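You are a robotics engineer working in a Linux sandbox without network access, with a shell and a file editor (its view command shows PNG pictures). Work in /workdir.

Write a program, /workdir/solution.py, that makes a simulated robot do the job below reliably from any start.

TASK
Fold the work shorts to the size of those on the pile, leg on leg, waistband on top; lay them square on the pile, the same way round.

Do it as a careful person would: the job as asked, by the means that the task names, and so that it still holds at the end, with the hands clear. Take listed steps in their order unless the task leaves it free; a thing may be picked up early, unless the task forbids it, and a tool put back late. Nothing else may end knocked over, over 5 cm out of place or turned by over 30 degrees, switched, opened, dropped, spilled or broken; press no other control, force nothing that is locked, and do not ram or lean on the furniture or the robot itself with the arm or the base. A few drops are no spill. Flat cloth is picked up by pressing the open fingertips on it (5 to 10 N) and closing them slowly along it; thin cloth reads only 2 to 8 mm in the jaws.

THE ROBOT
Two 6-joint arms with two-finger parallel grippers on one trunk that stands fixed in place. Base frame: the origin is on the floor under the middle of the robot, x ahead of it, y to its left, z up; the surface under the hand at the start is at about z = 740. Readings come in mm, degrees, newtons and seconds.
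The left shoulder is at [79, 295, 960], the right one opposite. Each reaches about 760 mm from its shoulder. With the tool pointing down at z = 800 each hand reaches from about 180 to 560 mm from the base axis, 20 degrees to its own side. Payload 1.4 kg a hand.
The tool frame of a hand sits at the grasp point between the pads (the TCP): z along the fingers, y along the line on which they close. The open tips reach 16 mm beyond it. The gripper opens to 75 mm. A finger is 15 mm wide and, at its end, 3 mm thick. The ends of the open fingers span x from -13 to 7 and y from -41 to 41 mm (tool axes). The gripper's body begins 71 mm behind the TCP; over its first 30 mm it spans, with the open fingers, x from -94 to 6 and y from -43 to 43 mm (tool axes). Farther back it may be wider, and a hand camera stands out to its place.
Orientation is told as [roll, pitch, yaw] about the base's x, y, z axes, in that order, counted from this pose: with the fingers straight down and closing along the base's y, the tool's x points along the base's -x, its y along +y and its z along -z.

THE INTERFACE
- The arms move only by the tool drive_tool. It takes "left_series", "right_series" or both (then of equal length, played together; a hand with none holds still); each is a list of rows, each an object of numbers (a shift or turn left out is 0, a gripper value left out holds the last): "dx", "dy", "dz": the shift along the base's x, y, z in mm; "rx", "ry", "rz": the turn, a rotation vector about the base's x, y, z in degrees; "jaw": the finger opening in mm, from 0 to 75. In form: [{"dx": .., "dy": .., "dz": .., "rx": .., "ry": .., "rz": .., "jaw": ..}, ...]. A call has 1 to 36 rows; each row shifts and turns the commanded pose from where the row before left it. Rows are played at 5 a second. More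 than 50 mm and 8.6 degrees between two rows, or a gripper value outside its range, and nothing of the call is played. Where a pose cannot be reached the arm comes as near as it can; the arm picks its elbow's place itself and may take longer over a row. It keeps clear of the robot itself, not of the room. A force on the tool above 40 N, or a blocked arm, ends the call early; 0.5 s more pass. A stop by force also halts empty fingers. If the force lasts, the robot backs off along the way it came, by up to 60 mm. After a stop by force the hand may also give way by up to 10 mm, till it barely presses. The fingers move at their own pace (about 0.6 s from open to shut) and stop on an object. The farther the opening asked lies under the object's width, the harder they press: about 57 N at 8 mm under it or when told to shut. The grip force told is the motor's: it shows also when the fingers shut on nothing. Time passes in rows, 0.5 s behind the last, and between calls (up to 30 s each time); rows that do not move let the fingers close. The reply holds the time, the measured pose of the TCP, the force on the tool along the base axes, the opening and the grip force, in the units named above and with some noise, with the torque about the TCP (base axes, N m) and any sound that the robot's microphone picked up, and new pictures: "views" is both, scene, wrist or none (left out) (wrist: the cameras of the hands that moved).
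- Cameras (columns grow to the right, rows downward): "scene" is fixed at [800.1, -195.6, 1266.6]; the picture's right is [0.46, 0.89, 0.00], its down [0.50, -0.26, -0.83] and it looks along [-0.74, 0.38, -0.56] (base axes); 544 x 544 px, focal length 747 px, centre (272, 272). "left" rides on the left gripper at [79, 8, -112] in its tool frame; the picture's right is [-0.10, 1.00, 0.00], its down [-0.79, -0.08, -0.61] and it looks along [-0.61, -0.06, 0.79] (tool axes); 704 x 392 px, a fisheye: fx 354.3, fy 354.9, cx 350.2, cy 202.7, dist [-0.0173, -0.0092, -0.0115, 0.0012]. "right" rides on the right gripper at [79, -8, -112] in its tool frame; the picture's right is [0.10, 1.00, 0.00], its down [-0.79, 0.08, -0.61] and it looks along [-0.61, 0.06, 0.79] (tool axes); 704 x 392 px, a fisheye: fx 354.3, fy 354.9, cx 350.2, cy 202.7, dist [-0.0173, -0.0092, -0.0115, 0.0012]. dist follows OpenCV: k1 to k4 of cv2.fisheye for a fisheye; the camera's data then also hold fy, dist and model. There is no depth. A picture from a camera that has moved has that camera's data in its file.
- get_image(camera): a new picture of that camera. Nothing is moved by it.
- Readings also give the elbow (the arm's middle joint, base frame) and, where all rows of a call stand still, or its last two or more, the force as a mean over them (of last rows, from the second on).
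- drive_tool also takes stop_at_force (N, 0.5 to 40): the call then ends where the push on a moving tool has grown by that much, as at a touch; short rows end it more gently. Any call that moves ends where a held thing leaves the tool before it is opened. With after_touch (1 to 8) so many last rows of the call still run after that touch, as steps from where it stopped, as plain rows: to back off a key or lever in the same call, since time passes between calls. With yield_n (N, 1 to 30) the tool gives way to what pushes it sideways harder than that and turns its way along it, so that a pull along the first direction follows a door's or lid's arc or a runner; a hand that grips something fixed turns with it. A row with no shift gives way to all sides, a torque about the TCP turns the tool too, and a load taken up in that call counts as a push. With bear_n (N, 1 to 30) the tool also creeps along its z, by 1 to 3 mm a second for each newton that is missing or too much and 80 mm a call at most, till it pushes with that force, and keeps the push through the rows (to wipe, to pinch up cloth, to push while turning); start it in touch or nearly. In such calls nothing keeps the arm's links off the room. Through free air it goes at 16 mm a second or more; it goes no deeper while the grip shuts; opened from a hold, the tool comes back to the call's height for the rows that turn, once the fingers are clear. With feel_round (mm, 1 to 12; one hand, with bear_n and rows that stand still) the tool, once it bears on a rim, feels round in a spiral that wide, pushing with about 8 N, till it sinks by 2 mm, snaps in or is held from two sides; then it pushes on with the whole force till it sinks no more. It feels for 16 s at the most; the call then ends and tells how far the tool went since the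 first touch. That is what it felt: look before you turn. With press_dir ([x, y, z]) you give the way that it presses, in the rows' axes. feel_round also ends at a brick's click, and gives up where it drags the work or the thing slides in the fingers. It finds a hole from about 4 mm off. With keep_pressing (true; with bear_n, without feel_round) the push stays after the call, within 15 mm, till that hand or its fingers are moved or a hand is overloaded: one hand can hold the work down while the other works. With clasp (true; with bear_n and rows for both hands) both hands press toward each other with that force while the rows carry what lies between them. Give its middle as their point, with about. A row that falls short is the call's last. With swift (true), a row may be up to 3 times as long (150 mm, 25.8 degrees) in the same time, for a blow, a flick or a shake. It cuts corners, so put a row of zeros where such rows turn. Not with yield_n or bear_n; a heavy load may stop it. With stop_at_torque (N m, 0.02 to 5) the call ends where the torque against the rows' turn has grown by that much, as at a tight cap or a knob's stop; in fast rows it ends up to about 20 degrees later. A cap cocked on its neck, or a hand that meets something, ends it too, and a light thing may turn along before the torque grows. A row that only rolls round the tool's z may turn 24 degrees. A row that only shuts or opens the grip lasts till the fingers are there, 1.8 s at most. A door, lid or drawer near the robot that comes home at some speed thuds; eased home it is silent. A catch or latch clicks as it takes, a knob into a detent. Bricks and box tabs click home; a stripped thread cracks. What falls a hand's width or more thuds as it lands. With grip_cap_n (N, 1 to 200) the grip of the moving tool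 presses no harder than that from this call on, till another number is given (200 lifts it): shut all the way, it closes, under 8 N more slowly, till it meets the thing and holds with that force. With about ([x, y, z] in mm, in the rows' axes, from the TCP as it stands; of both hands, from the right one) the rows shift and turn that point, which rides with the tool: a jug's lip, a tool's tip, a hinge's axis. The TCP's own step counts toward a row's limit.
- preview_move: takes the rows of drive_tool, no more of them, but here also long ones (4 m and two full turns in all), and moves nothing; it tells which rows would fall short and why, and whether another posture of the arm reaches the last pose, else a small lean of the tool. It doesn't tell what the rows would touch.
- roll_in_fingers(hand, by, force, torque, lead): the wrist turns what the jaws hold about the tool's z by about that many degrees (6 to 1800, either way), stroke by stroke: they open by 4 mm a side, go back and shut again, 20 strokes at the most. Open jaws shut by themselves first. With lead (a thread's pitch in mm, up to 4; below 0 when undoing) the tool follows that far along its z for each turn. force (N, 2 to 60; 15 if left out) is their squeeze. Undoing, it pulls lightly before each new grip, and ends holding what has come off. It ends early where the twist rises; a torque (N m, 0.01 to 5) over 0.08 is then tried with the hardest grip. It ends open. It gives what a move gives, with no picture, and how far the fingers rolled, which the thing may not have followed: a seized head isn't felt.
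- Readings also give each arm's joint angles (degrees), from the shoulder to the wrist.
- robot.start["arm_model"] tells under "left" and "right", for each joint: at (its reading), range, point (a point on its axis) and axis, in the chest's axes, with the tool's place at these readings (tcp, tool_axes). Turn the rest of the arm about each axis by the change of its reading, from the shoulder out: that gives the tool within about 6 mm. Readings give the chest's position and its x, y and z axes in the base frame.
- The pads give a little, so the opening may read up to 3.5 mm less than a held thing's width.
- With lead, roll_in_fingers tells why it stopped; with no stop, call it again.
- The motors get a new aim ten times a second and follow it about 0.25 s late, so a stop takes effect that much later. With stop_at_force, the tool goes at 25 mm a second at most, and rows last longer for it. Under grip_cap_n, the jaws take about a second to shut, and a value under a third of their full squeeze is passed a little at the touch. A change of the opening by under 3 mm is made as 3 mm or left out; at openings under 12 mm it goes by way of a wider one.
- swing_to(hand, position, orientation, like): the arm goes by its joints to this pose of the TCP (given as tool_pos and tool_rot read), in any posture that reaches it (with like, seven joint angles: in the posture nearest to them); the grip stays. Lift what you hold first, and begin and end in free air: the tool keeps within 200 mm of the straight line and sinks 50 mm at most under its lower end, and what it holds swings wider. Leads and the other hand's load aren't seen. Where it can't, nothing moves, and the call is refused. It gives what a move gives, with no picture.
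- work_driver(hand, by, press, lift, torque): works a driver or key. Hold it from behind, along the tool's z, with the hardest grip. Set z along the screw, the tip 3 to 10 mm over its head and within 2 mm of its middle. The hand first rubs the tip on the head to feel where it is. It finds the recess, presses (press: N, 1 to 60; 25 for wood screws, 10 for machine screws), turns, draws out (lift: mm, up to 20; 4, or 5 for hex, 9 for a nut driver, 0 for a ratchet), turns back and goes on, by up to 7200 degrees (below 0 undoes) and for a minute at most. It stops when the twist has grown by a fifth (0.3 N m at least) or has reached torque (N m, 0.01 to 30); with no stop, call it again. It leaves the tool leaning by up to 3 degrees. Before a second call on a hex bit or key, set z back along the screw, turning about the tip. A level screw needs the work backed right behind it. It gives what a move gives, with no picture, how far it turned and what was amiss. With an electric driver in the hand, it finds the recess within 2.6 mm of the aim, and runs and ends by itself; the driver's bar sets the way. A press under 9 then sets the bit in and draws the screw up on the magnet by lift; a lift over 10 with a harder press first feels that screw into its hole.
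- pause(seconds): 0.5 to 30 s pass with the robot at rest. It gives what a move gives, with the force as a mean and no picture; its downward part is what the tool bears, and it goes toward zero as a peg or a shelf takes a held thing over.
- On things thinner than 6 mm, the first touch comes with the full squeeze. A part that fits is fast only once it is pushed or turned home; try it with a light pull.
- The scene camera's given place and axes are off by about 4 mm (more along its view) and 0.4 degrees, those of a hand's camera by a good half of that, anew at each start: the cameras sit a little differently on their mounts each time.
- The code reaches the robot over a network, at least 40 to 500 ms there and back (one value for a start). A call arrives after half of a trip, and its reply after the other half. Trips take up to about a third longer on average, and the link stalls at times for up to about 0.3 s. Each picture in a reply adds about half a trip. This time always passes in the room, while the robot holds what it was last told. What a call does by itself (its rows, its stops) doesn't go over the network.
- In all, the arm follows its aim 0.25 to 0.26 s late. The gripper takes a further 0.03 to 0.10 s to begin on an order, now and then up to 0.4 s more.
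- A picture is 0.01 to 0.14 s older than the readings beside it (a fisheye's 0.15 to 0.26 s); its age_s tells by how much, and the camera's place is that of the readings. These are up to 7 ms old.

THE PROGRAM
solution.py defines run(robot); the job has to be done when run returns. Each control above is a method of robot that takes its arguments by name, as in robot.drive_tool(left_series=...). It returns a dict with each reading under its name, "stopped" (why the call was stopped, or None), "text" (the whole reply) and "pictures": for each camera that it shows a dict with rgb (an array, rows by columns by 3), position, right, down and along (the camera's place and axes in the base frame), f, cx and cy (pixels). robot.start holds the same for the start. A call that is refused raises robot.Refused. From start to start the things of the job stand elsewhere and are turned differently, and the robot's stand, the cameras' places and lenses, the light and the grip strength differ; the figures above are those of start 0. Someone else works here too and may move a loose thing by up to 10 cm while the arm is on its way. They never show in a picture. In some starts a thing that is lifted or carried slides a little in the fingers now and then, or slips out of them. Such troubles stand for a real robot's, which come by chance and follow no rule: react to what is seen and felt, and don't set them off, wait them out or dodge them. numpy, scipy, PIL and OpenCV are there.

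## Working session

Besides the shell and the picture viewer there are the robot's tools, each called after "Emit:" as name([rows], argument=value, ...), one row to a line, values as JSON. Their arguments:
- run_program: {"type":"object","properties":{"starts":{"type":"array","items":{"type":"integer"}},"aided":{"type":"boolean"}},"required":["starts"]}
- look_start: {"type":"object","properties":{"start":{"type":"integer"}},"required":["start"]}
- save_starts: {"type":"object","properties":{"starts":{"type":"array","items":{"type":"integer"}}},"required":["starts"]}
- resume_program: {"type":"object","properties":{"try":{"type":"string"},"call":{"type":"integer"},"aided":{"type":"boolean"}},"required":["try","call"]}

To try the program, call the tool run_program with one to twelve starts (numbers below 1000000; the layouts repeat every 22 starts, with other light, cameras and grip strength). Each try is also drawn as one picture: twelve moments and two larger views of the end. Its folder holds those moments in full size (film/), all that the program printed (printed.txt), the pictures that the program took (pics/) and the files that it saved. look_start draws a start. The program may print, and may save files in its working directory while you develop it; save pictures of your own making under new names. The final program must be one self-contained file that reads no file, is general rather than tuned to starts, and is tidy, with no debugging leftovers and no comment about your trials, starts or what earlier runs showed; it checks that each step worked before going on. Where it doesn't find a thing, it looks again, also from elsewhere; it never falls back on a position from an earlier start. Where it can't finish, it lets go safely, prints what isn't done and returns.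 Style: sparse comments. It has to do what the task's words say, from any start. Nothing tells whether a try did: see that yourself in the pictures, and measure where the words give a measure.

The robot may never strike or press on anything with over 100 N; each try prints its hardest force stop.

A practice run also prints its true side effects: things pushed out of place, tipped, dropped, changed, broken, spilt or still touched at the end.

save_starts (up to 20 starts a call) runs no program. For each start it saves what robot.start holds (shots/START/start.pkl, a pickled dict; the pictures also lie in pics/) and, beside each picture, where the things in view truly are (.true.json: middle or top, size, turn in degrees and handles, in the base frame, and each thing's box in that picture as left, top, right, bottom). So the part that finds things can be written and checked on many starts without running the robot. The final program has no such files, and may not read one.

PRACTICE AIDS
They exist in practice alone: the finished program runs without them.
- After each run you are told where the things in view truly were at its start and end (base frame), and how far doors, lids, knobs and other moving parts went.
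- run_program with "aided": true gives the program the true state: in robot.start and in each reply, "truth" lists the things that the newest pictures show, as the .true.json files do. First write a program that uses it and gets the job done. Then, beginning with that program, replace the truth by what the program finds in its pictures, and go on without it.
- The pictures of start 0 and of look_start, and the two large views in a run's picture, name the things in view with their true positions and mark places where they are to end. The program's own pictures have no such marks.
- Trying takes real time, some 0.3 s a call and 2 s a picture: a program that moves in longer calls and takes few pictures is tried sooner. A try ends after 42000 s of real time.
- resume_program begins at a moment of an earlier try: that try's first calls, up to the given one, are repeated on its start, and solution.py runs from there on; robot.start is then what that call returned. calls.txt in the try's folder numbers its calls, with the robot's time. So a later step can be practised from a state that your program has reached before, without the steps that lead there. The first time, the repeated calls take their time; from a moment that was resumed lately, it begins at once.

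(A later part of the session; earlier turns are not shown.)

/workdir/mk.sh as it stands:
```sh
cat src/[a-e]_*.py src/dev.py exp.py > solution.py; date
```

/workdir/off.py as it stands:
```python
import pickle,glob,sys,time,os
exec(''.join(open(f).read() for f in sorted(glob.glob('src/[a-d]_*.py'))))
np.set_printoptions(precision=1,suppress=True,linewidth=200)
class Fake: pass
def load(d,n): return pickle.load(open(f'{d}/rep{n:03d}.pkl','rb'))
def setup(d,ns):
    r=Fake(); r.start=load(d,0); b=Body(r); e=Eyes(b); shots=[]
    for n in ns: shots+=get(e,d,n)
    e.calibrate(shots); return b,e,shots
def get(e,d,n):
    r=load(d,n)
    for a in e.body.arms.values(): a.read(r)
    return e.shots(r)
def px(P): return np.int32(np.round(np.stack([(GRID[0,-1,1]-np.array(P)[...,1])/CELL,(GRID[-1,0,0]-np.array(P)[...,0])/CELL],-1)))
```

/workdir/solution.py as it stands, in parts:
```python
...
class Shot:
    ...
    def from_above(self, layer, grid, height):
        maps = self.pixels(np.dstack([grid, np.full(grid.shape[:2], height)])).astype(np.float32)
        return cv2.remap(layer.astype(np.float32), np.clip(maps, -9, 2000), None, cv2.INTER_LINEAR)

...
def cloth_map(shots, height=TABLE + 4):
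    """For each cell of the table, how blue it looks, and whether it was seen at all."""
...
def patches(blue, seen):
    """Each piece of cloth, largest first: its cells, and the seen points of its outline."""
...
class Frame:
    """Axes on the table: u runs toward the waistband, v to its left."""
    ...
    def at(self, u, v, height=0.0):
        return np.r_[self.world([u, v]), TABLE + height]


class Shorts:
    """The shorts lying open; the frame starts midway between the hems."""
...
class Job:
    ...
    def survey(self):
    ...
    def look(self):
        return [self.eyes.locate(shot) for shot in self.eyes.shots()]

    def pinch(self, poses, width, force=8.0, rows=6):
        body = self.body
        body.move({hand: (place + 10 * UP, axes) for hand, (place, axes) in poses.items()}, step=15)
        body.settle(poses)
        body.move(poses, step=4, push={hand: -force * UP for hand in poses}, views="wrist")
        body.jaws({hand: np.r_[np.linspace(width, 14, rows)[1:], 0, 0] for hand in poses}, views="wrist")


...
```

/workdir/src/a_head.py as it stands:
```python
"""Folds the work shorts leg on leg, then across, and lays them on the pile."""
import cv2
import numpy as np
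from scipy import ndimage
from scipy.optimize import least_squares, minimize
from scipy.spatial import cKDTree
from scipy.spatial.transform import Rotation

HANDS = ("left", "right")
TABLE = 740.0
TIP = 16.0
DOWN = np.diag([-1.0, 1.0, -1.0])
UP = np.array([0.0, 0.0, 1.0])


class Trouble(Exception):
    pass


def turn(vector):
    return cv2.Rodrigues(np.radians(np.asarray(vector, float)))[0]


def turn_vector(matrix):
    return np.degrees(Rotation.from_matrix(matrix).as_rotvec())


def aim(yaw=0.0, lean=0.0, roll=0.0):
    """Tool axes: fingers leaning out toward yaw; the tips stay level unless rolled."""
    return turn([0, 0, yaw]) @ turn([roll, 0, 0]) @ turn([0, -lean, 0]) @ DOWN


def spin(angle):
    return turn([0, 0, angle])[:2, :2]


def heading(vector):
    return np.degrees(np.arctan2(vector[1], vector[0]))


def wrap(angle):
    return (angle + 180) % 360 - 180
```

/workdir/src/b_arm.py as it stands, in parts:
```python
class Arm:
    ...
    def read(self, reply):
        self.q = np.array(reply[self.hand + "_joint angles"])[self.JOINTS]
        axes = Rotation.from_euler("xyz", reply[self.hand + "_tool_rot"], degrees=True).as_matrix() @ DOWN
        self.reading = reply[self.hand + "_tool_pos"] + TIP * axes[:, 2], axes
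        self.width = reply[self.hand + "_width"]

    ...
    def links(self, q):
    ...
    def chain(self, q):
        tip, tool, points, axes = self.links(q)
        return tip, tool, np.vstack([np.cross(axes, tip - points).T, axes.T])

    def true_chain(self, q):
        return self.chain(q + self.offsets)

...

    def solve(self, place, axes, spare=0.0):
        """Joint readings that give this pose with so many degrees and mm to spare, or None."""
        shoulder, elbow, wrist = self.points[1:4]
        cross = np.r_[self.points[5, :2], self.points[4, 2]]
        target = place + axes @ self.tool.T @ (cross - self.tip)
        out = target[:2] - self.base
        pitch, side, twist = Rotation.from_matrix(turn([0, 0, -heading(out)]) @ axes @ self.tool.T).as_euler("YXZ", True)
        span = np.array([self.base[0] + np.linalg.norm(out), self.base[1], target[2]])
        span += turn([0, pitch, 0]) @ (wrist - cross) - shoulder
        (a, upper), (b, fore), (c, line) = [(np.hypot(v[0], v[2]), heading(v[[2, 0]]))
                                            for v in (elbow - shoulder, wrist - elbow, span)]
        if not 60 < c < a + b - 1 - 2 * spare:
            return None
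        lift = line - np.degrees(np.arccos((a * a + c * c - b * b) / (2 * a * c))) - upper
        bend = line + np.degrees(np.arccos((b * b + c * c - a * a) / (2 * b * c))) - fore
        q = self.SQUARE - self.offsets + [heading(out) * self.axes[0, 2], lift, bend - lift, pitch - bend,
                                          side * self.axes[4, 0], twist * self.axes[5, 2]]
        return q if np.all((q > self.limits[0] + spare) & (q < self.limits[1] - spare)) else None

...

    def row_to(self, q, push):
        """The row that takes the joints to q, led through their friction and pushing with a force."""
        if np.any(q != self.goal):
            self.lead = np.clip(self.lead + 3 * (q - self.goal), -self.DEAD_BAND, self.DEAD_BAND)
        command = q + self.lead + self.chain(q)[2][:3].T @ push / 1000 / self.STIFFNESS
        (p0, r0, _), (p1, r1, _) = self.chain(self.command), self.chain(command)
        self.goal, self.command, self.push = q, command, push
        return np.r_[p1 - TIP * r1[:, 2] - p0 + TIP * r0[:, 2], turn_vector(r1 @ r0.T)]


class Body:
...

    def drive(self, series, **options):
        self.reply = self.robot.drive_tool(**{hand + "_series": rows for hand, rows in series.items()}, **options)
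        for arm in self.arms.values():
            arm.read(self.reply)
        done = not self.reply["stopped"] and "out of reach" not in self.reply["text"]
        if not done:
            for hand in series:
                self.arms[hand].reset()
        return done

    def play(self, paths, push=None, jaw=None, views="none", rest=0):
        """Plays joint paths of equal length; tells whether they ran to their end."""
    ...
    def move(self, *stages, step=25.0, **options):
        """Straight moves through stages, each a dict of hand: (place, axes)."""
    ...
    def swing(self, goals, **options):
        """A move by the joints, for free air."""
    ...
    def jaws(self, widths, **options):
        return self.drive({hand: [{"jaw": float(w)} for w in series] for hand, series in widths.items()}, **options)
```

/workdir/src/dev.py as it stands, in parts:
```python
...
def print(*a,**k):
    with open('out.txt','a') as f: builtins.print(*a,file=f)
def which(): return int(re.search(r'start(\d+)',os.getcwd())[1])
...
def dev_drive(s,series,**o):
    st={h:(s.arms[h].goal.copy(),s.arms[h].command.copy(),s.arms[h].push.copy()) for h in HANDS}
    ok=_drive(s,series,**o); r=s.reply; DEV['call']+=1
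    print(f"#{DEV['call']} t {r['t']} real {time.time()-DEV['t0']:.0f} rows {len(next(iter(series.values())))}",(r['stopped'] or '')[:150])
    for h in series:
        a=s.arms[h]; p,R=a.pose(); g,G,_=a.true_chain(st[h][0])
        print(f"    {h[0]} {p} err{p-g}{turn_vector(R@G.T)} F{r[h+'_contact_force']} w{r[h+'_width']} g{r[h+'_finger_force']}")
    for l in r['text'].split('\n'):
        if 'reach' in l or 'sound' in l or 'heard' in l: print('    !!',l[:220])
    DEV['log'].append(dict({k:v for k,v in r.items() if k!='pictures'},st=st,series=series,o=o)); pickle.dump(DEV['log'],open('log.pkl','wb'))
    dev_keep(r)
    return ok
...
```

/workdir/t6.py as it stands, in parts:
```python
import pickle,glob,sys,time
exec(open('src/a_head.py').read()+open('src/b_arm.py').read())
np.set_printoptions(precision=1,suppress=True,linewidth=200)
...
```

View /workdir/tmp/a.png

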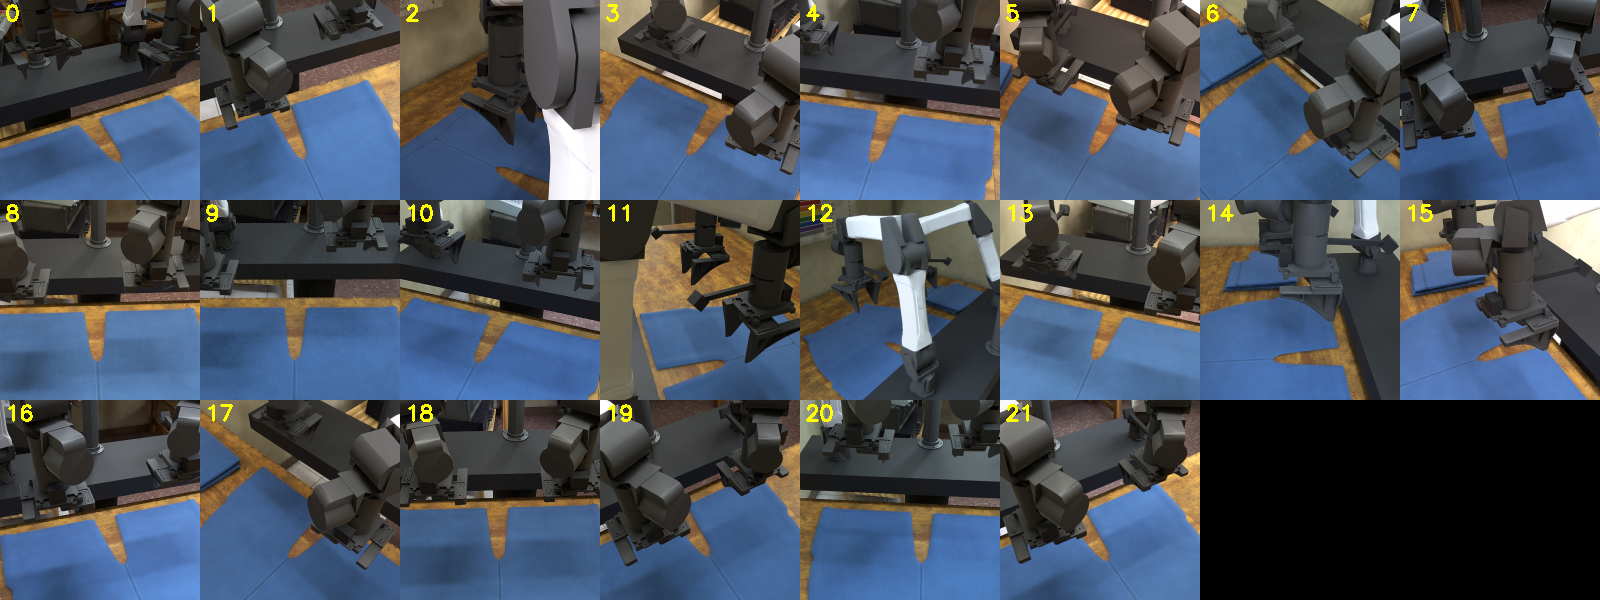

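```bash
cd /workdir && cp -r src src_v1 && python3 - <<'E'
s=open('src/b_arm.py').read()
a=s.index('    def solve('); b=s.index('    def row_to(')
new='''    def solve(self, place, axes):
        """Joint readings for each of these tool axes at a place, and the room left to their limits."""
        shoulder, elbow, wrist = self.points[1:4]
        cross = np.r_[self.points[5, :2], self.points[4, 2]]
        turned = np.reshape(axes, (-1, 3, 3)) @ self.tool.T
        x, y, z = (place + turned @ (cross - self.tip) - np.r_[self.base, shoulder[2]]).T
        sweep = np.degrees(np.arctan2(y, x))
        local = Rotation.from_rotvec(np.outer(-sweep, UP), True) * Rotation.from_matrix(turned)
        pitch, side, twist = local.as_euler("YXZ", True).T
        drop = (wrist - cross)[2] * np.exp(1j * np.radians(pitch))
        span = z + 1j * (np.hypot(x, y) + self.base[0] - shoulder[0]) + drop
        upper, fore = [v[2] + 1j * v[0] for v in (elbow - shoulder, wrist - elbow)]
        a, b, c = abs(upper), abs(fore), np.abs(span)
        lift = np.degrees(np.angle(span / upper) - np.arccos(np.clip((a * a + c * c - b * b) / (2 * a * c), -1, 1)))
        bend = np.degrees(np.angle(span / fore) + np.arccos(np.clip((b * b + c * c - a * a) / (2 * b * c), -1, 1)))
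        q = self.SQUARE - self.offsets + np.c_[sweep * self.axes[0, 2], lift, bend - lift, pitch - bend,
                                               side * self.axes[4, 0], twist * self.axes[5, 2]]
        return q, np.c_[q - self.limits[0], self.limits[1] - q, (a + b - 1 - c) / 2, c - 60].min(axis=1)

    @staticmethod
    def hand_balls(place, axes, width):
        half = width / 2
        balls = np.array([[84, 0, -144, 26], [-42, 0, -178, 42], [-42, 0, -130, 40]] + [
            [x, side * y, z, r] for side in (1, -1)
            for x, y, z, r in ([-5, 30 + 0.45 * half, -85, 20], [-78, 35 + 0.7 * half, -90, 14], [-4, half, -12, 18])])
        return place + balls[:, :3] @ np.swapaxes(axes, -1, -2), balls[:, 3], balls[:, 2] < -50

    def clearance(self, place, axes, width):
        """Room between the hand and the robot's beam, the arm's foot or the table."""
        centres, radii, high = self.hand_balls(place, axes, width)
        beam = np.linalg.norm(np.maximum(np.abs(centres - [0, 0, 829]) - [160, 440, 39], 0), axis=-1)
        foot = np.linalg.norm(centres[..., :2] - self.base, axis=-1) - np.where(centres[..., 2] > 850, 85, 0)
        table = np.where(high, centres[..., 2] - TABLE + 8, np.inf)
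        return np.min(np.min([beam, foot, table], axis=0) - radii, axis=-1)

    def balls(self, q, width):
        tip, tool, points, _ = self.links(q)
        centres, radii, _ = self.hand_balls(tip, tool, width)
        bones = np.linspace(points[1:4], points[2:5], 8).reshape(-1, 3)
        return np.vstack([centres, bones]), np.r_[radii, np.full(len(bones), 38)]

    def poses_like(self, place, yaw, lean, roll=0.0, width=0.0, costs=(1.0, 1.0, 1.0), rise=0.0):
        """Reachable tool axes at this place with their costs, nearest to the given angles first."""
        steps = np.arange(-60, 61, 4.0), np.arange(-40, 81, 3.0) - 3 * round(lean / 3) + 1, np.arange(-48, 49, 6.0)
        more = np.stack(np.meshgrid(*[s if c else [0.0] for s, c in zip(steps, costs)]), axis=-1).reshape(-1, 3)
        axes = aim(*(more + [yaw, lean, roll]).T)
        cost = np.linalg.norm(more * costs, axis=1)
        for spot in (place, place + rise * UP)[:1 + bool(rise)]:
            good = (self.solve(spot, axes)[1] > 5) & (self.clearance(spot, axes, width) > 8)
            axes, cost = axes[good], cost[good]
            if not len(cost):
                raise Trouble(f"the {self.hand} hand cannot reach {np.round(place)}")
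        order = np.argsort(cost)
        return axes[order], cost[order]

    def pose_like(self, place, *angles, **options):
        place = np.asarray(place, float)
        return place, self.poses_like(place, *angles, **options)[0][0]

    def joints_for(self, place, axes):
        q, room = self.solve(np.asarray(place, float), axes)
        if room[0] < 0:
            raise Trouble(f"the {self.hand} hand cannot reach {np.round(place)}")
        return q[0]

'''
s=s[:a]+new+s[b:]
s=s.replace('''    def drive(self, series''','''    def gap(self, joints, width=0.0):
        """Room between the two arms at these joint readings."""
        (a, size_a), (b, size_b) = [self.arms[hand].balls(joints[hand], width) for hand in HANDS]
        return np.min(np.linalg.norm(a[:, None] - b, axis=2) - size_a[:, None] - size_b)

    def drive(self, series''')
open('src/b_arm.py','w').write(s)
s=open('src/a_head.py').read()
s=s.replace('''    return turn([0, 0, yaw]) @ turn([roll, 0, 0]) @ turn([0, -lean, 0]) @ DOWN
''','''    angles = np.stack(np.broadcast_arrays(yaw, roll, np.negative(lean)), axis=-1)
    return Rotation.from_euler("ZXY", angles, degrees=True).as_matrix() @ DOWN


def angles_of(axes):
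    yaw, roll, back = Rotation.from_matrix(axes @ DOWN).as_euler("ZXY", True)
    return np.array([yaw, -back, roll])
''')
open('src/a_head.py','w').write(s)
s=open('src/dev.py').read()
s=s.replace('''rows {len(next(iter(series.values())))}",''','''rows {len(next(iter(series.values())))} gap {s.gap({h:a.q for h,a in s.arms.items()},max(a.width for a in s.arms.values())):.0f}",''')
open('src/dev.py','w').write(s)
E
cat > exp.py <<'E'
def final_look(j,poses):
    S=[]
    for g in poses:
        j.body.swing(g,jaw={h:75 for h in g},views='both',rest=1); S+=j.look()
    return S
def mosaic(shots,name,height=TABLE+6):
    G=np.dstack(np.meshgrid(np.arange(850,100,-1.),np.arange(500,-850,-1.),indexing='ij'))
    acc=np.zeros(G.shape[:2]+(3,)); tot=np.zeros(G.shape[:2])
    for s in shots:
        clear=cv2.morphologyEx((s.cloth|s.wood).astype(np.uint8),cv2.MORPH_CLOSE,np.ones((11,11)))
        clear=cv2.erode(cv2.morphologyEx(clear,cv2.MORPH_OPEN,np.ones((9,9))),np.ones((5,5)))
        rise=s.place[2]-height; far=((G-s.place[:2])**2).sum(2)+rise**2
        w=s.from_above(clear,G,height)*(rise**2/far)**14
        acc+=w[...,None]*s.from_above(s.rgb,G,height); tot+=w
    im=(acc/np.maximum(tot,1e-300)[...,None]).astype(np.uint8)[...,::-1].copy()
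    for x in range(200,850,100):
        for y in range(-800,500,100): cv2.circle(im,(500-y,850-x),2,(0,255,255) if y else (0,0,255),-1)
    cv2.imwrite(name,im)
def run(robot):
    j=Job(robot); b=j.body; A=j.arms; k=which()
    P=dict(uN=60,uF=440,mode='far',H=325)
    P.update({2:{},14:dict(uN=110,mode='both'),15:dict(uN=50,mode='pre'),8:dict(uN=100),5:dict(uN=75,mode='pre'),3:dict(uN=45)}[k])
    sh=Shorts(*patches(*cloth_map(j.survey()))[0]); F=sh.frame
    print(F.origin,F.yaw,sh.length,sh.crotch,sh.even)
    def up(g,d): return {h:(p+d*UP,R) for h,(p,R) in g.items()}
    def show(g): print('PLAN',{h:(p.round().tolist(),angles_of(R).round().tolist()) for h,(p,R) in g.items()}); return g
    if P['mode']=='pre':
        g={'right':A['right'].pose_like(F.at(205,0,2),0,0,width=75,costs=(3,1,0),rise=45)}
        b.swing(up(g,45),views='wrist',rest=1); j.look(); j.pinch(g,75)
        b.move(up(g,25),step=10,push={'right':0*UP}); b.jaws({'right':[20,40]}); b.move(up(g,70),jaw={'right':75})
    g=show({'right':A['right'].pose_like(F.at(P['uN'],0,2),0,0,width=75,costs=(3,1,0),rise=45),
       'left':A['left'].pose_like(F.at(P['uF'],0,2),0,25,width=75,costs=(2,1,0),rise=45)})
    b.swing({'right':(g['right'][0]+[20,0,110],g['right'][1]),'left':((520,120,900),aim(-20,30))})
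    b.swing(up(g,45),views='both',rest=1); print([s.marks for s in j.look()])
    if P['mode']=='far':
        j.pinch({'left':g['left']},75); j.pinch({'right':g['right']},75)
    else: j.pinch(g,75)
    b.move(up(g,30),step=10,push={h:0*UP for h in HANDS},views='both')
    span=P['uF']-P['uN']; a0={h:angles_of(R) for h,(p,R) in g.items()}
    def stage(x,y,yaw,z,roll=0):
        G=Frame([x,y],yaw)
        return show({h:A[h].pose_like(G.at(u,0,z),a0[h][0]+yaw,a0[h][1],roll,costs=(1,1.5,.7)) for h,u in (('right',0),('left',span))})
    x,y=g['right'][0][:2]; H=P['H']
    b.move(stage(x+5,y-30,8,130),stage(x+15,y-60,16,230),stage(290,-130,22,H),step=25,views='both',rest=2)
    d=spin(22)@[0,1]; d=np.array([-.1,1])
    def down(s,z,roll=0): return stage(*([290,-130]+s*d),22,z,roll)
    b.move(down(50,270),down(110,205),down(160,155),step=20,views='both')
    end=down(315,22,-15)
    b.move(down(220,95,-5),down(275,45,-10),end,step=20,views='both')
    b.jaws({h:[25,50] for h in HANDS},views='wrist')
    b.move(down(350,30,-10),down(360,100),step=20)
    S=final_look(j,[{'left':((560,200,960),aim(-50,20)),'right':((330,-100,960),aim(70,-10))},{'left':((330,330,960),aim(-70,0)),'right':((480,-50,960),aim(40,10))}])
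    mosaic(S,'end.png')
E
cat > dry.py <<'E'
# kinematic dry run of solution.py: no cloth, no pictures
import sys,pickle,os,glob,json,builtins
src=open('solution.py').read()
for k in map(int,sys.argv[1:]):
    G={}; exec(src,G); np=G['np']; G['print']=builtins.print; G['which']=lambda:k
    st=pickle.load(open(f'shots/{k}/start.pkl','rb'))
    T=[t for f in glob.glob(f'shots/{k}/**/*.true.json',recursive=True) for t in (lambda j:j if isinstance(j,list) else j.get('things',j.get('truth')))(json.load(open(f))) if t['name']=='work shorts'][0]
    class R: start=st
    B=G['Body']; B.__init__=G['_init']; play=B.play
    def fplay(s,paths,**o):
        gs=[s.gap({h:paths[h][i] if h in paths else a.goal for h,a in s.arms.items()},max(a.width for a in s.arms.values())) for i in range(len(next(iter(paths.values()))))]
        cl=min(s.arms[h].clearance(*s.arms[h].true_chain(q)[:2],s.arms[h].width) for h in paths for q in paths[h])
        print('  play',len(gs),'gap',round(min(gs)),round(gs[-1]),'clear',round(cl)); return play(s,paths,**o)
    def drive(s,series,**o):
        for h,rows in series.items():
            s.arms[h].q=s.arms[h].goal.copy()
            for r in rows: s.arms[h].width=max(r.get('jaw',s.arms[h].width),3)
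        return True
    B.play=fplay; B.drive=drive
    class Sh:
        def __init__(s,*a): s.frame=G['Frame']([T['own_corners'][0][0],T['neck'][1]],0); s.length=480; s.crotch=185; s.even=1
        def half_width(s,u): return np.interp(u,[0,100,180,200,300,400,450,480],[317,311,295,285,267,223,199,197])
    G['Shorts']=Sh; G['patches']=lambda *a:[(0,0)]; G['cloth_map']=lambda *a:(0,0); G['mosaic']=lambda *a:0
    G['Eyes'].shots=lambda s,*a:[]; G['Eyes'].calibrate=lambda s,*a:0
    print('START',k,Sh().frame.origin)
    try: G['run'](R)
    except G['Trouble'] as e: print('TROUBLE',e)
E
sh mk.sh; time python3 dry.py 2 14
```

```text
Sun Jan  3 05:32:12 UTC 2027
START 2 [190. -20.]
  play 8 gap 135 228 clear 133
  play 9 gap 302 541 clear 125
  play 13 gap 263 263 clear 110
[190. -20.] 0.0 480 185 1
PLAN {'right': ([250.0, -20.0, 742.0], [-0.0, -9.0, 0.0]), 'left': ([630.0, -20.0, 742.0], [-0.0, 46.0, 0.0])}
  play 13 gap 77 77 clear 97
  play 6 gap 20 20 clear 54
[]
  play 3 gap 11 11 clear 34
  play 3 gap 8 8 clear 24
  play 3 gap 12 21 clear 23
  play 3 gap 22 25 clear 16
  play 4 gap 22 22 clear 21
PLAN {'right': ([255.0, -50.0, 870.0], [8.0, -9.0, 0.0]), 'left': ([631.0, 3.0, 870.0], [8.0, 46.0, -6.0])}
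PLAN {'right': ([265.0, -80.0, 970.0], [12.0, -6.0, 6.0]), 'left': ([630.0, 25.0, 970.0], [12.0, 49.0, -12.0])}
PLAN {'right': ([290.0, -130.0, 1065.0], [6.0, 6.0, 30.0]), 'left': ([642.0, 12.0, 1065.0], [18.0, 49.0, -36.0])}
  play 15 gap 26 147 clear 56
PLAN {'right': ([285.0, -80.0, 1010.0], [18.0, 0.0, 18.0]), 'left': ([637.0, 62.0, 1010.0], [18.0, 49.0, -18.0])}
PLAN {'right': ([279.0, -20.0, 945.0], [18.0, -6.0, 6.0]), 'left': ([631.0, 122.0, 945.0], [22.0, 46.0, 0.0])}
PLAN {'right': ([274.0, 30.0, 895.0], [22.0, -9.0, 6.0]), 'left': ([626.0, 172.0, 895.0], [22.0, 46.0, 0.0])}
  play 13 gap 52 52 clear 69
PLAN {'right': ([258.0, 185.0, 762.0], [14.0, -6.0, 15.0]), 'left': ([611.0, 327.0, 762.0], [22.0, 46.0, -15.0])}
PLAN {'right': ([268.0, 90.0, 835.0], [22.0, -6.0, 1.0]), 'left': ([620.0, 232.0, 835.0], [22.0, 46.0, -5.0])}
PLAN {'right': ([262.0, 145.0, 785.0], [18.0, -6.0, 8.0]), 'left': ([615.0, 287.0, 785.0], [22.0, 46.0, -10.0])}
  play 12 gap 47 84 clear 32
PLAN {'right': ([255.0, 220.0, 770.0], [18.0, -0.0, 20.0]), 'left': ([607.0, 362.0, 770.0], [22.0, 46.0, -10.0])}
PLAN {'right': ([254.0, 230.0, 840.0], [14.0, -6.0, 30.0]), 'left': ([606.0, 372.0, 840.0], [22.0, 46.0, 0.0])}
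  play 6 gap 85 86 clear 22
TROUBLE the left hand cannot reach [560 200 960]
START 14 [190. -20.]
  play 8 gap 92 228 clear 124
  play 9 gap 302 541 clear 125
  play 13 gap 263 263 clear 110
[190. -20.] 0.0 480 185 1
PLAN {'right': ([300.0, -20.0, 742.0], [-0.0, -0.0, 0.0]), 'left': ([630.0, -20.0, 742.0], [-0.0, 46.0, 0.0])}
  play 13 gap 57 57 clear 113
  play 6 gap 6 6 clear 58
[]
  play 3 gap 7 10 clear 34
  play 3 gap 10 11 clear 24
  play 4 gap 8 8 clear 31
PLAN {'right': ([305.0, -50.0, 870.0], [8.0, -0.0, 0.0]), 'left': ([632.0, -4.0, 870.0], [4.0, 46.0, -6.0])}
PLAN {'right': ([315.0, -80.0, 970.0], [16.0, -0.0, 6.0]), 'left': ([632.0, 11.0, 970.0], [12.0, 52.0, -12.0])}
PLAN {'right': ([290.0, -130.0, 1065.0], [10.0, 12.0, 18.0]), 'left': ([596.0, -6.0, 1065.0], [14.0, 52.0, -24.0])}
  play 15 gap 11 109 clear 58
PLAN {'right': ([285.0, -80.0, 1010.0], [22.0, 3.0, 12.0]), 'left': ([591.0, 44.0, 1010.0], [18.0, 46.0, -12.0])}
PLAN {'right': ([279.0, -20.0, 945.0], [22.0, -0.0, 0.0]), 'left': ([585.0, 104.0, 945.0], [22.0, 46.0, 0.0])}
PLAN {'right': ([274.0, 30.0, 895.0], [22.0, -0.0, 0.0]), 'left': ([580.0, 154.0, 895.0], [22.0, 46.0, 0.0])}
  play 13 gap 32 32 clear 70
PLAN {'right': ([258.0, 185.0, 762.0], [22.0, 3.0, 9.0]), 'left': ([564.0, 309.0, 762.0], [22.0, 46.0, -15.0])}
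PLAN {'right': ([268.0, 90.0, 835.0], [22.0, -0.0, -5.0]), 'left': ([574.0, 214.0, 835.0], [22.0, 46.0, -5.0])}
PLAN {'right': ([262.0, 145.0, 785.0], [22.0, -0.0, 2.0]), 'left': ([568.0, 269.0, 785.0], [22.0, 46.0, -10.0])}
  play 12 gap 24 50 clear 13
PLAN {'right': ([255.0, 220.0, 770.0], [18.0, 6.0, 14.0]), 'left': ([561.0, 344.0, 770.0], [22.0, 46.0, -10.0])}
PLAN {'right': ([254.0, 230.0, 840.0], [18.0, 3.0, 24.0]), 'left': ([560.0, 354.0, 840.0], [22.0, 46.0, 0.0])}
  play 6 gap 54 57 clear 8
TROUBLE the left hand cannot reach [560 200 960]
real	0m4.458s
user	0m4.236s
sys	0m0.292s
```

```bash
cd /workdir && cp exp.py exp_C.py && cat > exp.py <<'E'
def run(robot):
    j=Job(robot); b=j.body; A=j.arms; k=which(); rng=np.random.default_rng(k); out=[]
    b.swing({'left':((420,300,880),aim(0,10)),'right':((420,-300,880),aim(0,10))},jaw={h:(75 if k%2 else 3) for h in HANDS},rest=3)
    W=A['left'].width
    def rows(a,qs):
        R=[]; last=a.command
        for q in qs:
            (p0,r0,_),(p1,r1,_)=a.chain(last),a.chain(q); last=q
            R.append(dict(zip(("dx","dy","dz","rx","ry","rz"),np.r_[p1-TIP*r1[:,2]-p0+TIP*r0[:,2],turn_vector(r1@r0.T)].tolist())))
        return R
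    def rnd(h,p):
        for _ in range(30):
            rad=heading(p[:2]-A[h].base)
            R=turn([0,0,rad])@turn([rng.normal()*15,-rng.uniform(-20,55),0])@turn([0,0,rng.uniform(-100,100)])@DOWN
            q,room=A[h].solve(p,R)
            if room[0]>6: return q[0],A[h].clearance(p,R,W)
        return None,-99
    while len(out)<160:
        if len(out)%4==3:
            h=HANDS[rng.integers(2)]; q,c=rnd(h,np.array([rng.uniform(160,260),rng.uniform(-600,100)*(1 if h=='right' else -1),rng.uniform(750,800)]))
            if q is None or c>-15: continue
            S=np.linspace(0,1,150); f=lambda s:A[h].command+s*(q-A[h].command)
            g=np.array([A[h].clearance(*A[h].chain(f(s))[:2],W) for s in S]); ends={h:q}
        else:
            c=np.array([rng.uniform(250,550),rng.uniform(-400,200),rng.uniform(760,1000)]); d=np.r_[spin(rng.uniform(-20,150))@[rng.uniform(60,190),0],0]
            (ql,cl),(qr,cr)=rnd('left',c+d),rnd('right',c-d)
            if min(cl,cr)<15: continue
            ends={'left':ql,'right':qr}
            if not -50<b.gap(ends,W)<-10: continue
            S=np.linspace(0,1,150); g=np.array([b.gap({h:A[h].command+s*(q-A[h].command) for h,q in ends.items()},W) for s in S])
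        i0=max(np.argmax(g<85),6); ss=np.r_[np.linspace(0,S[i0],7)[1:-1],np.linspace(S[i0],1,31)]
        qs={h:[A[h].command+s*(q-A[h].command) for s in ss] for h,q in ends.items()}
        try: r=robot.preview_move(**{h+'_series':rows(A[h],qs[h]) for h in qs})
        except robot.Refused as e: print('refused',e); continue
        if len(out)<5: print({k:v for k,v in r.items() if k!='truth'})
        out.append((qs,W,r['text'])); pickle.dump(out,open('prev.pkl','wb'))
E
sh mk.sh
```

```text
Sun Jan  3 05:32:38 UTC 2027
```

Emit:
run_program(starts=[2,3,4,5], aided=true)

```text
start 2: the program ran to its end; ended at 52 s after 161 calls; force stops 0; side effects: none; picture: runs/010_start2/film.png
truly, at the start (base frame, mm): work shorts middle [428.0, -20.0, 743.0], its own corners (two of the hem, then the upper outer ends) [[190.0, 297.0, 747.0], [190.0, -337.0, 746.0], [670.0, -218.0, 747.0], [669.0, 175.0, 751.0]], the middle of its top edge [670.0, -20.0, 742.0], 100% lying open; folded work shorts middle [338.0, -514.0, 764.0], turned -86.0 degrees; folded work shorts middle [343.0, -507.0, 748.0], turned -88.0 degrees
truly, at the end (base frame, mm): work shorts middle [428.0, -20.0, 743.0], its own corners (two of the hem, then the upper outer ends) [[190.0, 297.0, 747.0], [190.0, -337.0, 746.0], [670.0, -218.0, 747.0], [669.0, 175.0, 751.0]], the middle of its top edge [670.0, -20.0, 742.0], 100% lying open; folded work shorts middle [338.0, -514.0, 764.0], turned -86.0 degrees; folded work shorts middle [343.0, -507.0, 748.0], turned -88.0 degrees

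start 3: the program ran to its end; ended at 41 s after 161 calls; force stops 0; side effects: none; picture: runs/010_start3/film.png
truly, at the start (base frame, mm): work shorts middle [428.0, -20.0, 743.0], its own corners (two of the hem, then the upper outer ends) [[190.0, 297.0, 747.0], [190.0, -337.0, 746.0], [670.0, -218.0, 747.0], [669.0, 175.0, 751.0]], the middle of its top edge [670.0, -20.0, 742.0], 100% lying open
truly, at the end (base frame, mm): work shorts middle [428.0, -20.0, 743.0], its own corners (two of the hem, then the upper outer ends) [[190.0, 297.0, 747.0], [190.0, -337.0, 746.0], [670.0, -218.0, 747.0], [669.0, 175.0, 751.0]], the middle of its top edge [670.0, -20.0, 742.0], 100% lying open; folded work shorts middle [446.0, -542.0, 764.0], turned -95.0 degrees; folded work shorts middle [452.0, -536.0, 748.0], turned -98.0 degrees

start 4: the program ran to its end; ended at 35 s after 161 calls; force stops 0; side effects: none; picture: runs/010_start4/film.png
truly, at the start (base frame, mm): work shorts middle [428.0, -20.0, 743.0], its own corners (two of the hem, then the upper outer ends) [[190.0, 297.0, 747.0], [190.0, -337.0, 746.0], [670.0, -218.0, 747.0], [669.0, 175.0, 751.0]], the middle of its top edge [670.0, -20.0, 742.0], 100% lying open
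truly, at the end (base frame, mm): work shorts middle [428.0, -20.0, 743.0], its own corners (two of the hem, then the upper outer ends) [[190.0, 297.0, 747.0], [190.0, -337.0, 746.0], [670.0, -218.0, 747.0], [669.0, 175.0, 751.0]], the middle of its top edge [670.0, -20.0, 742.0], 100% lying open; folded work shorts middle [412.0, -527.0, 764.0], turned -80.0 degrees; folded work shorts middle [416.0, -520.0, 748.0], turned -82.0 degrees

start 5: the program ran to its end; ended at 70 s after 161 calls; force stops 0; side effects: none; picture: runs/010_start5/film.png
truly, at the start (base frame, mm): work shorts middle [428.0, -20.0, 743.0], its own corners (two of the hem, then the upper outer ends) [[190.0, 297.0, 747.0], [190.0, -337.0, 746.0], [670.0, -218.0, 747.0], [669.0, 175.0, 751.0]], the middle of its top edge [670.0, -20.0, 742.0], 100% lying open; folded work shorts middle [372.0, -531.0, 764.0], turned -76.0 degrees; folded work shorts middle [376.0, -524.0, 748.0], turned -78.0 degrees
truly, at the end (base frame, mm): work shorts middle [428.0, -20.0, 743.0], its own corners (two of the hem, then the upper outer ends) [[190.0, 297.0, 747.0], [190.0, -337.0, 746.0], [670.0, -218.0, 747.0], [669.0, 175.0, 751.0]], the middle of its top edge [670.0, -20.0, 742.0], 100% lying open; folded work shorts middle [372.0, -531.0, 764.0], turned -76.0 degrees; folded work shorts middle [376.0, -524.0, 748.0], turned -78.0 degrees
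```

```bash
cd /workdir && cut -c1-700 runs/010_start2/out.txt | sed -n 5,9p
```

```text
   T [[190, 297, 747], [190, -337, 746], [670, -218, 747], [669, 175, 751]] neck [670 -20 742] top 758.0 open 1.0
{'stopped': None, 'text': 'every row is in reach', 'every row is in reach': '', 'pictures': {}}
{'stopped': None, 'text': 'every row is in reach', 'every row is in reach': '', 'pictures': {}}
{'stopped': None, 'text': 'every row is in reach', 'every row is in reach': '', 'pictures': {}}
{'stopped': None, 'text': "right hand would fall short: row 34, 35, 36 (row 34: the arm would meet the robot's body; short by 3.0 mm and 1.0 degrees; no clear posture reaches the last pose from here; it does with the tool turned by [2.0, 12.0, -8.0] degrees about the base axes)", 'right hand would fall short': "row 34, 35, 36 (row 34: the arm would meet the robot's body; short by 3.0 mm and 1.0 degrees; no clear posture reaches the last pose from here; it does with the tool turned by [2.0, 12.0, -8.0] degrees about the base axes)", 'pictures': {}}
```

```bash
cd /workdir && cat > t11.py <<'E'
exec(open('off.py').read()); import re,collections
names=['cam','motor','palm']+['body','rail','tip']*2+[f'{n}' for i in range(8) for n in ('upper','fore','w1')]
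res=collections.defaultdict(list); body=[]; cnt=collections.Counter()
for d in sorted(glob.glob('runs/010*')):
    r=Fake(); r.start=load(d,0); b=Body(r)
    for qs,W,t in pickle.load(open(d+'/prev.pkl','rb')):
        m=[(int(a),c) for a,c in re.findall(r'\(row (\d+): ([^;]*)',t)]
        cnt[(len(qs),min(m)[1] if m else None)]+=1
        k=min(m)[0]-1 if m else 35
        if len(qs)==2:
            (L,a),(R,c)=[b.arms[h].balls(qs[h][k],W) for h in HANDS]
            D=np.linalg.norm(L[:,None]-R,axis=2)-a[:,None]-c; i=np.unravel_index(D.argmin(),D.shape)
            res[(bool(m),)+tuple(sorted([names[i[0]],names[i[1]]]))].append(round(D.min()))
        else:
            h,=qs; a=b.arms[h]; C,rad,_=a.hand_balls(*a.chain(qs[h][k])[:2],W)
            e=np.linalg.norm(np.maximum(np.abs(C-[0,0,829])-[160,440,39],0),axis=-1)-rad
            res[(bool(m),'BEAM',names[e.argmin()])].append(round(a.clearance(*a.chain(qs[h][k])[:2],W)))
print(cnt)
for k in sorted(res): print(k,sorted(res[k]))
E
python3 t11.py
```

```text
Counter({(2, None): 308, (2, 'the arm would meet the other arm'): 172, (1, "the arm would meet the robot's body"): 147, (1, None): 13})
(False, 'BEAM', 'body') [-45]
(False, 'BEAM', 'cam') [-43, -37, -33, -26, -24, -23, -22, -21, -20, -18]
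(False, 'BEAM', 'tip') [-23, -20]
(False, 'body', 'cam') [-38, -38, -36, -35, -34, -29, -27, -25, -25, -22, -22, -22, -22, -22, -21, -21, -20, -20, -20, -20, -19, -19, -17, -17, -17, -16, -16, -15, -15, -14, -14, -12]
(False, 'body', 'motor') [-41, -41, -29, -11]
(False, 'body', 'palm') [-43, -35, -30, -28]
(False, 'body', 'rail') [-15, -15, -10]
(False, 'body', 'w1') [-32]
(False, 'cam', 'cam') [-36, -16, -13]
(False, 'cam', 'motor') [-35, -23, -23, -19, -17, -14]
(False, 'cam', 'palm') [-50, -40, -39, -37, -36, -34, -34, -32, -31, -30, -29, -28, -26, -23, -21, -20, -20, -18, -18, -17, -15, -14, -13, -13, -13, -11]
(False, 'cam', 'rail') [-31, -28, -27, -25, -23, -22, -21, -21, -20, -19, -19, -18, -17, -17, -15, -14, -13, -13, -12, -11, -11, -11, -11, -11, -11, -10, -10]
(False, 'cam', 'tip') [-28, -26, -24, -23, -21, -20, -20, -15, -14, -12, -11, -10, -10]
(False, 'cam', 'w1') [-49, -37, -26, -24, -16, -14, -11, -10]
(False, 'fore', 'w1') [-50, -48, -47, -47, -43, -41, -39, -39, -36, -35, -34, -31, -29, -29, -29, -28, -27, -26, -25, -24, -22, -22, -21, -21, -18, -17, -17, -17, -17, -15, -13, -11, -10]
(False, 'motor', 'palm') [-45, -40, -38]
(False, 'motor', 'rail') [-36, -32, -31, -28, -26, -26, -25, -25, -25, -24, -23, -22, -18, -17, -16, -15, -12, -12, -11, -10]
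(False, 'motor', 'w1') [-48, -47, -44, -43, -43, -40, -35, -33, -31, -30, -29, -27, -26, -25, -24, -24, -23, -21, -19, -18, -18, -18, -18, -17, -17, -15, -10, -10]
(False, 'palm', 'palm') [-41, -37]
(False, 'palm', 'rail') [-46, -40, -37, -36, -30, -28, -27, -25, -25, -25, -21, -21, -21, -20, -19, -19, -19, -19, -19, -18, -18, -17, -16, -15, -14, -14, -13, -13, -11, -11, -11]
(False, 'palm', 'w1') [-48, -44, -42, -31, -20, -15]
(False, 'rail', 'rail') [-24, -14, -12]
(False, 'rail', 'tip') [-19, -18, -14, -12, -12]
(False, 'rail', 'w1') [-30, -28, -28, -16, -16]
(False, 'upper', 'w1') [-28]
(False, 'w1', 'w1') [-46, -46, -45, -45, -44, -44, -43, -43, -42, -41, -40, -39, -39, -39, -38, -34, -33, -32, -32, -31, -28, -28, -27, -25, -25, -25, -24, -23, -22, -22, -22, -22, -22, -21, -21, -21, -19, -17, -16, -15, -13, -12, -12, -12]
(True, 'BEAM', 'body') [-52, -51, -35, -35, -30, -28, -23, -21, -21, -20, -20, -20, -20, -20, -18, -18, -18, -17, -16, -16, -15, -14, -14, -13, -13, -13, -12, -12, -12, -11, -9, -9, -9, -9, -9, -9, -8, -8, -8, -8, -7, -7, -7, -7, -6, -6, -5, -5, -5, -5, -5, -4, -4, -4, -3, -2, -2, -1, 0, 1]
(True, 'BEAM', 'cam') [-49, -34, -26, -24, -24, -21, -20, -20, -20, -20, -19, -19, -19, -18, -18, -18, -17, -17, -17, -16, -16, -16, -16, -16, -16, -15, -15, -15, -15, -15, -15, -14, -13, -13, -13, -13, -12, -12, -11, -11, -11, -11, -10, -10, -8, -6, -5]
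(True, 'BEAM', 'motor') [-24, -22, -13]
(True, 'BEAM', 'palm') [-17, -15, -10, -7]
(True, 'BEAM', 'rail') [-14, -14, -14, -14, -14, -14, -14, -14, -14, -13, -13, -13, -12, -11, -11, -11, -10, -9, -9, -9, -8, -8, -5, -4, -4, -1, 2, 8, 9]
(True, 'BEAM', 'tip') [-40, -10, -8, -7]
(True, 'body', 'cam') [-37, -34, -30, -27, -15, -8]
(True, 'body', 'palm') [-37]
(True, 'body', 'rail') [6, 7, 8, 10, 11, 15, 17]
(True, 'cam', 'cam') [-5]
(True, 'cam', 'motor') [-6]
(True, 'cam', 'palm') [-21]
(True, 'cam', 'rail') [-30, -16, -2, 13]
(True, 'cam', 'tip') [-13, -11, -7]
(True, 'cam', 'upper') [-8]
(True, 'cam', 'w1') [-9, -6, -3]
(True, 'fore', 'w1') [-18, -2, -1, 3, 6, 11, 21, 27, 30]
(True, 'motor', 'rail') [-18, -17, -16, -14, -13, -12, -11, -8, -7, -7, -6, -6, -5, -4, -3, -3, 2, 5, 8, 9, 10, 16, 20]
(True, 'motor', 'w1') [6, 6, 8, 10, 11, 11, 11, 13, 13, 13, 17, 20]
(True, 'palm', 'rail') [-37, -35, -27, -24, -22, -22, -17, -16, -14, -14, -12, -8, -8, -8, -5, 0, 1, 2, 3, 3, 7, 8, 9, 21]
(True, 'palm', 'tip') [-3]
(True, 'palm', 'w1') [14, 33]
(True, 'rail', 'rail') [-18, -18, -16, -9, -9, -8, -7, -6, -5, -4, -4, -3, 1, 3, 4, 8, 9, 10, 18]
(True, 'rail', 'tip') [-5]
(True, 'rail', 'upper') [-4]
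(True, 'rail', 'w1') [-12, -10, -5, -3, 0, 1, 8, 12, 14, 19, 21, 24, 25]
(True, 'upper', 'w1') [26, 28]
(True, 'w1', 'w1') [3, 6, 7, 8, 9, 9, 9, 10, 11, 11, 11, 12, 13, 14, 14, 14, 14, 17, 18, 18, 19, 20, 21, 23, 24, 26, 26, 26, 26, 27, 27, 29, 29, 30, 31, 32, 35]
```

```bash
cd /workdir && cat > t11.py <<'E'
exec(open('off.py').read()); import re
S=[]  # (label, W, frames)
def fr(a,q):
    tip,tool,pts,ax=a.links(q); F4=np.array([ax[4],ax[3],np.cross(ax[4],ax[3])]).T
    return tip,tool,pts[3],F4,pts[1],pts[2]
for d in sorted(glob.glob('runs/010*')):
    r=Fake(); r.start=load(d,0); b=Body(r)
    for qs,W,t in pickle.load(open(d+'/prev.pkl','rb')):
        if len(qs)<2: continue
        m=[int(a) for a in re.findall(r'\(row (\d+):',t)]
        f=lambda k:[fr(b.arms[h],qs[h][k]) for h in HANDS]
        if m: S+=[(1,W,f(min(m)-1)),(0,W,f(min(m)-3))]
        else: S+=[(0,W,f(35)),(0,W,f(30))]
lab=np.array([s[0] for s in S]); Wd=np.array([s[1] for s in S])/2
FR=[[np.array([s[2][i][k] for s in S]) for k in range(6)] for i in (0,1)]
x0=np.array([84,-144,22, -42,-178,36, -42,-130,34, -5,30,.45,-85,15, -78,35,.7,-90,16, -4,-12,12, 0,0,30, 50,-74,40, -20,-74,30, 30,30, -45,30,.5,-90,14],float)
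def gap(x):
    out=[]
    for tip,tool,w,F4,sh,el in FR:
        n=len(tip); o=np.ones(n); L=[];r=[]
        for i in (0,3,6): L.append(np.c_[x[i]*o,0*o,x[i+1]*o]); r.append(x[i+2])
        for s in (1,-1):
            for i in (9,14,33): L.append(np.c_[x[i]*o,s*(x[i+1]+x[i+2]*Wd),x[i+3]*o]); r.append(x[i+4])
            L.append(np.c_[x[19]*o,s*Wd,x[20]*o]); r.append(x[21])
        C=[tip+np.einsum('nij,nj->ni',tool,l) for l in L]
        for i in (22,25,28): C.append(w+F4@[x[i],0,x[i+1]]); r.append(x[i+2])
        for t in np.linspace(0,1,7): C+=[sh+t*(el-sh),el+t*(w-el)]; r+=[x[31],x[32]]
        out.append((np.stack(C,1),np.array(r)))
    (a,ra),(b,rb)=out
    return (np.linalg.norm(a[:,:,None]-b[:,None],axis=3)-ra[:,None]-rb).min(axis=(1,2))
sc=np.where(np.abs(x0)<1,1,15.); sc[[11,16,35]]=.4; sc[[22,23]]=15
def res(x):
    g=gap(x); return np.r_[np.where(lab,1.5*np.maximum(g,0),np.minimum(g,0)),3*(x-x0)/sc]
f=least_squares(res,x0,loss='soft_l1',f_scale=6,x_scale=sc,max_nfev=40); g=gap(f.x)
print(f.x); print(np.percentile(g[lab==1],[5,50,90,98,100]),np.percentile(g[lab==0],[0,2,10,50]))
E
time python3 t11.py
```

```text
[  98.5 -158.3   13.8  -98.6 -238.3   14.8  -66.1 -148.7    4.5   -8.7   46.7    0.   -97.7    0.4 -125.8   60.5    0.3 -109.2   20.6    9.8  -48.8    0.3   14.7   30.3   10.5   45.6  -71.    10.5
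  -45.6  -73.3   17.2   46.3    7.4  -58.     7.1    1.9 -142.     6. ]
[-14.7   2.3  18.   33.   45.5] [-43.8 -15.9  -6.2   7. ]
real	0m32.186s
user	0m30.575s
sys	0m4.378s
```

```bash
cd /workdir && cp exp_C.py exp.py && sed -i "s/F.at(P\['uF'\],0,2),0,25/F.at(P['uF'],0,2),-14,25/; s/((560,200,960),aim(-50,20))/((540,200,940),aim(-45,25))/; s/uF=440/uF=445/" exp.py && sh mk.sh && python3 dry.py 2 14 15 8 5 3 | grep -v PLAN | tr '\n' ' ' | sed 's/START/\nSTART/g; s/  play//g'
```

```text
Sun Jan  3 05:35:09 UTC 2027

START 2 [190. -20.]  8 gap 135 228 clear 133  9 gap 302 541 clear 125  13 gap 263 263 clear 110 [190. -20.] 0.0 480 185 1  13 gap 77 77 clear 97  6 gap 40 40 clear 54 []  3 gap 30 30 clear 42  3 gap 28 28 clear 32  3 gap 32 41 clear 23  3 gap 42 44 clear 16  4 gap 41 41 clear 21  15 gap 45 165 clear 56  13 gap 72 72 clear 69  12 gap 66 110 clear 32  6 gap 104 104 clear 22 TROUBLE the right hand cannot reach [ 330 -100  960] 
START 14 [190. -20.]  8 gap 92 228 clear 124  9 gap 302 541 clear 125  13 gap 263 263 clear 110 [190. -20.] 0.0 480 185 1  13 gap 57 57 clear 113  6 gap 25 25 clear 58 []  3 gap 26 29 clear 37  3 gap 29 30 clear 32  4 gap 27 27 clear 35  15 gap 28 122 clear 58  13 gap 51 51 clear 70  12 gap 45 79 clear 13  6 gap 77 77 clear 8 TROUBLE the right hand cannot reach [ 330 -100  960] 
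START 15 [190. -20.]  6 gap 124 228 clear 130  9 gap 302 541 clear 125  13 gap 263 263 clear 110 [190. -20.] 0.0 480 185 1  13 gap 131 131 clear 120  3 gap 132 136 clear 85  3 gap 136 138 clear 75  3 gap 133 133 clear 83  2 gap 128 128 clear 122  11 gap 14 85 clear 88  6 gap 46 46 clear 51 []  3 gap 47 50 clear 18  3 gap 50 51 clear 9  4 gap 48 48 clear 16  15 gap 51 175 clear 56  13 gap 76 76 clear 68  12 gap 70 114 clear 32  6 gap 106 106 clear 22 TROUBLE the right hand cannot reach [ 330 -100  960] 
START 8 [190. -20.]  6 gap 130 228 clear 143  9 gap 302 541 clear 125  13 gap 263 263 clear 110 [190. -20.] 0.0 480 185 1  13 gap 65 65 clear 109  6 gap 29 29 clear 52 []  3 gap 19 19 clear 42  3 gap 17 17 clear 32  3 gap 20 30 clear 28  3 gap 31 34 clear 23  4 gap 31 31 clear 26  15 gap 32 129 clear 56  13 gap 55 55 clear 70  12 gap 49 84 clear 12  6 gap 81 81 clear 8 TROUBLE the right hand cannot reach [ 330 -100  960] 
START 5 [190. -20.]  6 gap 95 228 clear 137  9 gap 302 541 clear 125  13 gap 263 263 clear 110 [190. -20.] 0.0 480 185 1  13 gap 131 131 clear 120  3 gap 132 136 clear 85  3 gap 136 138 clear 75  3 gap 133 133 clear 83  2 gap 129 129 clear 123  11 gap 13 83 clear 112  6 gap 39 39 clear 47 []  3 gap 41 43 clear 17  3 gap 44 44 clear 10  3 gap 41 41 clear 17  15 gap 45 150 clear 52  13 gap 62 62 clear 70  12 gap 53 96 clear 13  6 gap 89 89 clear 18 TROUBLE the right hand cannot reach [ 330 -100  960] 
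START 3 [190. -20.]  8 gap 141 228 clear 126  9 gap 302 541 clear 125  13 gap 263 263 clear 110 [190. -20.] 0.0 480 185 1  13 gap 80 80 clear 83  6 gap 45 45 clear 55 []  3 gap 36 36 clear 42  3 gap 34 34 clear 32  3 gap 38 46 clear 22  3 gap 47 49 clear 13  3 gap 46 46 clear 22  15 gap 50 183 clear 56  13 gap 78 78 clear 68  12 gap 77 116 clear 32  6 gap 108 108 clear 24 TROUBLE the right hand cannot reach [ 330 -100  960] 
```

```bash
cd /workdir && python3 - <<'E'
s=open('exp.py').read()
a=s.index('def run(')
lib=s[:a].replace("j.body.swing(g,jaw","j.body.swing({h:j.arms[h].pose_like(*v,width=75) for h,v in g.items()},jaw")
open('src/dev.py','a').write(lib)
s=s[a:]
s=s.replace("[{'left':((540,200,940),aim(-45,25)),'right':((330,-100,960),aim(70,-10))},{'left':((330,330,960),aim(-70,0)),'right':((480,-50,960),aim(40,10))}]","[{'left':((500,280,960),-35,10),'right':((330,-130,960),70,0)},{'left':((300,300,960),-70,0),'right':((470,-130,960),60,10)}]")
s=s.replace("'left':((520,120,900),aim(-20,30))","'left':((520,260,900),aim(-20,30))")
open('exp.py','w').write(s)
E
sh mk.sh && python3 dry.py 15 | grep -v PLAN | tr '\n' ' ' | sed 's/START/\nSTART/g; s/  play//g'
```

```text
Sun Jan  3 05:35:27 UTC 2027

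START 15 [190. -20.]  6 gap 124 228 clear 130  9 gap 302 541 clear 125  13 gap 263 263 clear 110 [190. -20.] 0.0 480 185 1  13 gap 131 131 clear 120  3 gap 132 136 clear 85  3 gap 136 138 clear 75  3 gap 133 133 clear 83  2 gap 128 128 clear 122  11 gap 83 192 clear 88  9 gap 46 46 clear 51 []  3 gap 47 50 clear 18  3 gap 50 51 clear 9  4 gap 48 48 clear 16  15 gap 51 175 clear 56  13 gap 76 76 clear 68  12 gap 70 114 clear 32  6 gap 106 106 clear 22  10 gap 114 261 clear 94  6 gap 200 274 clear 94 
```

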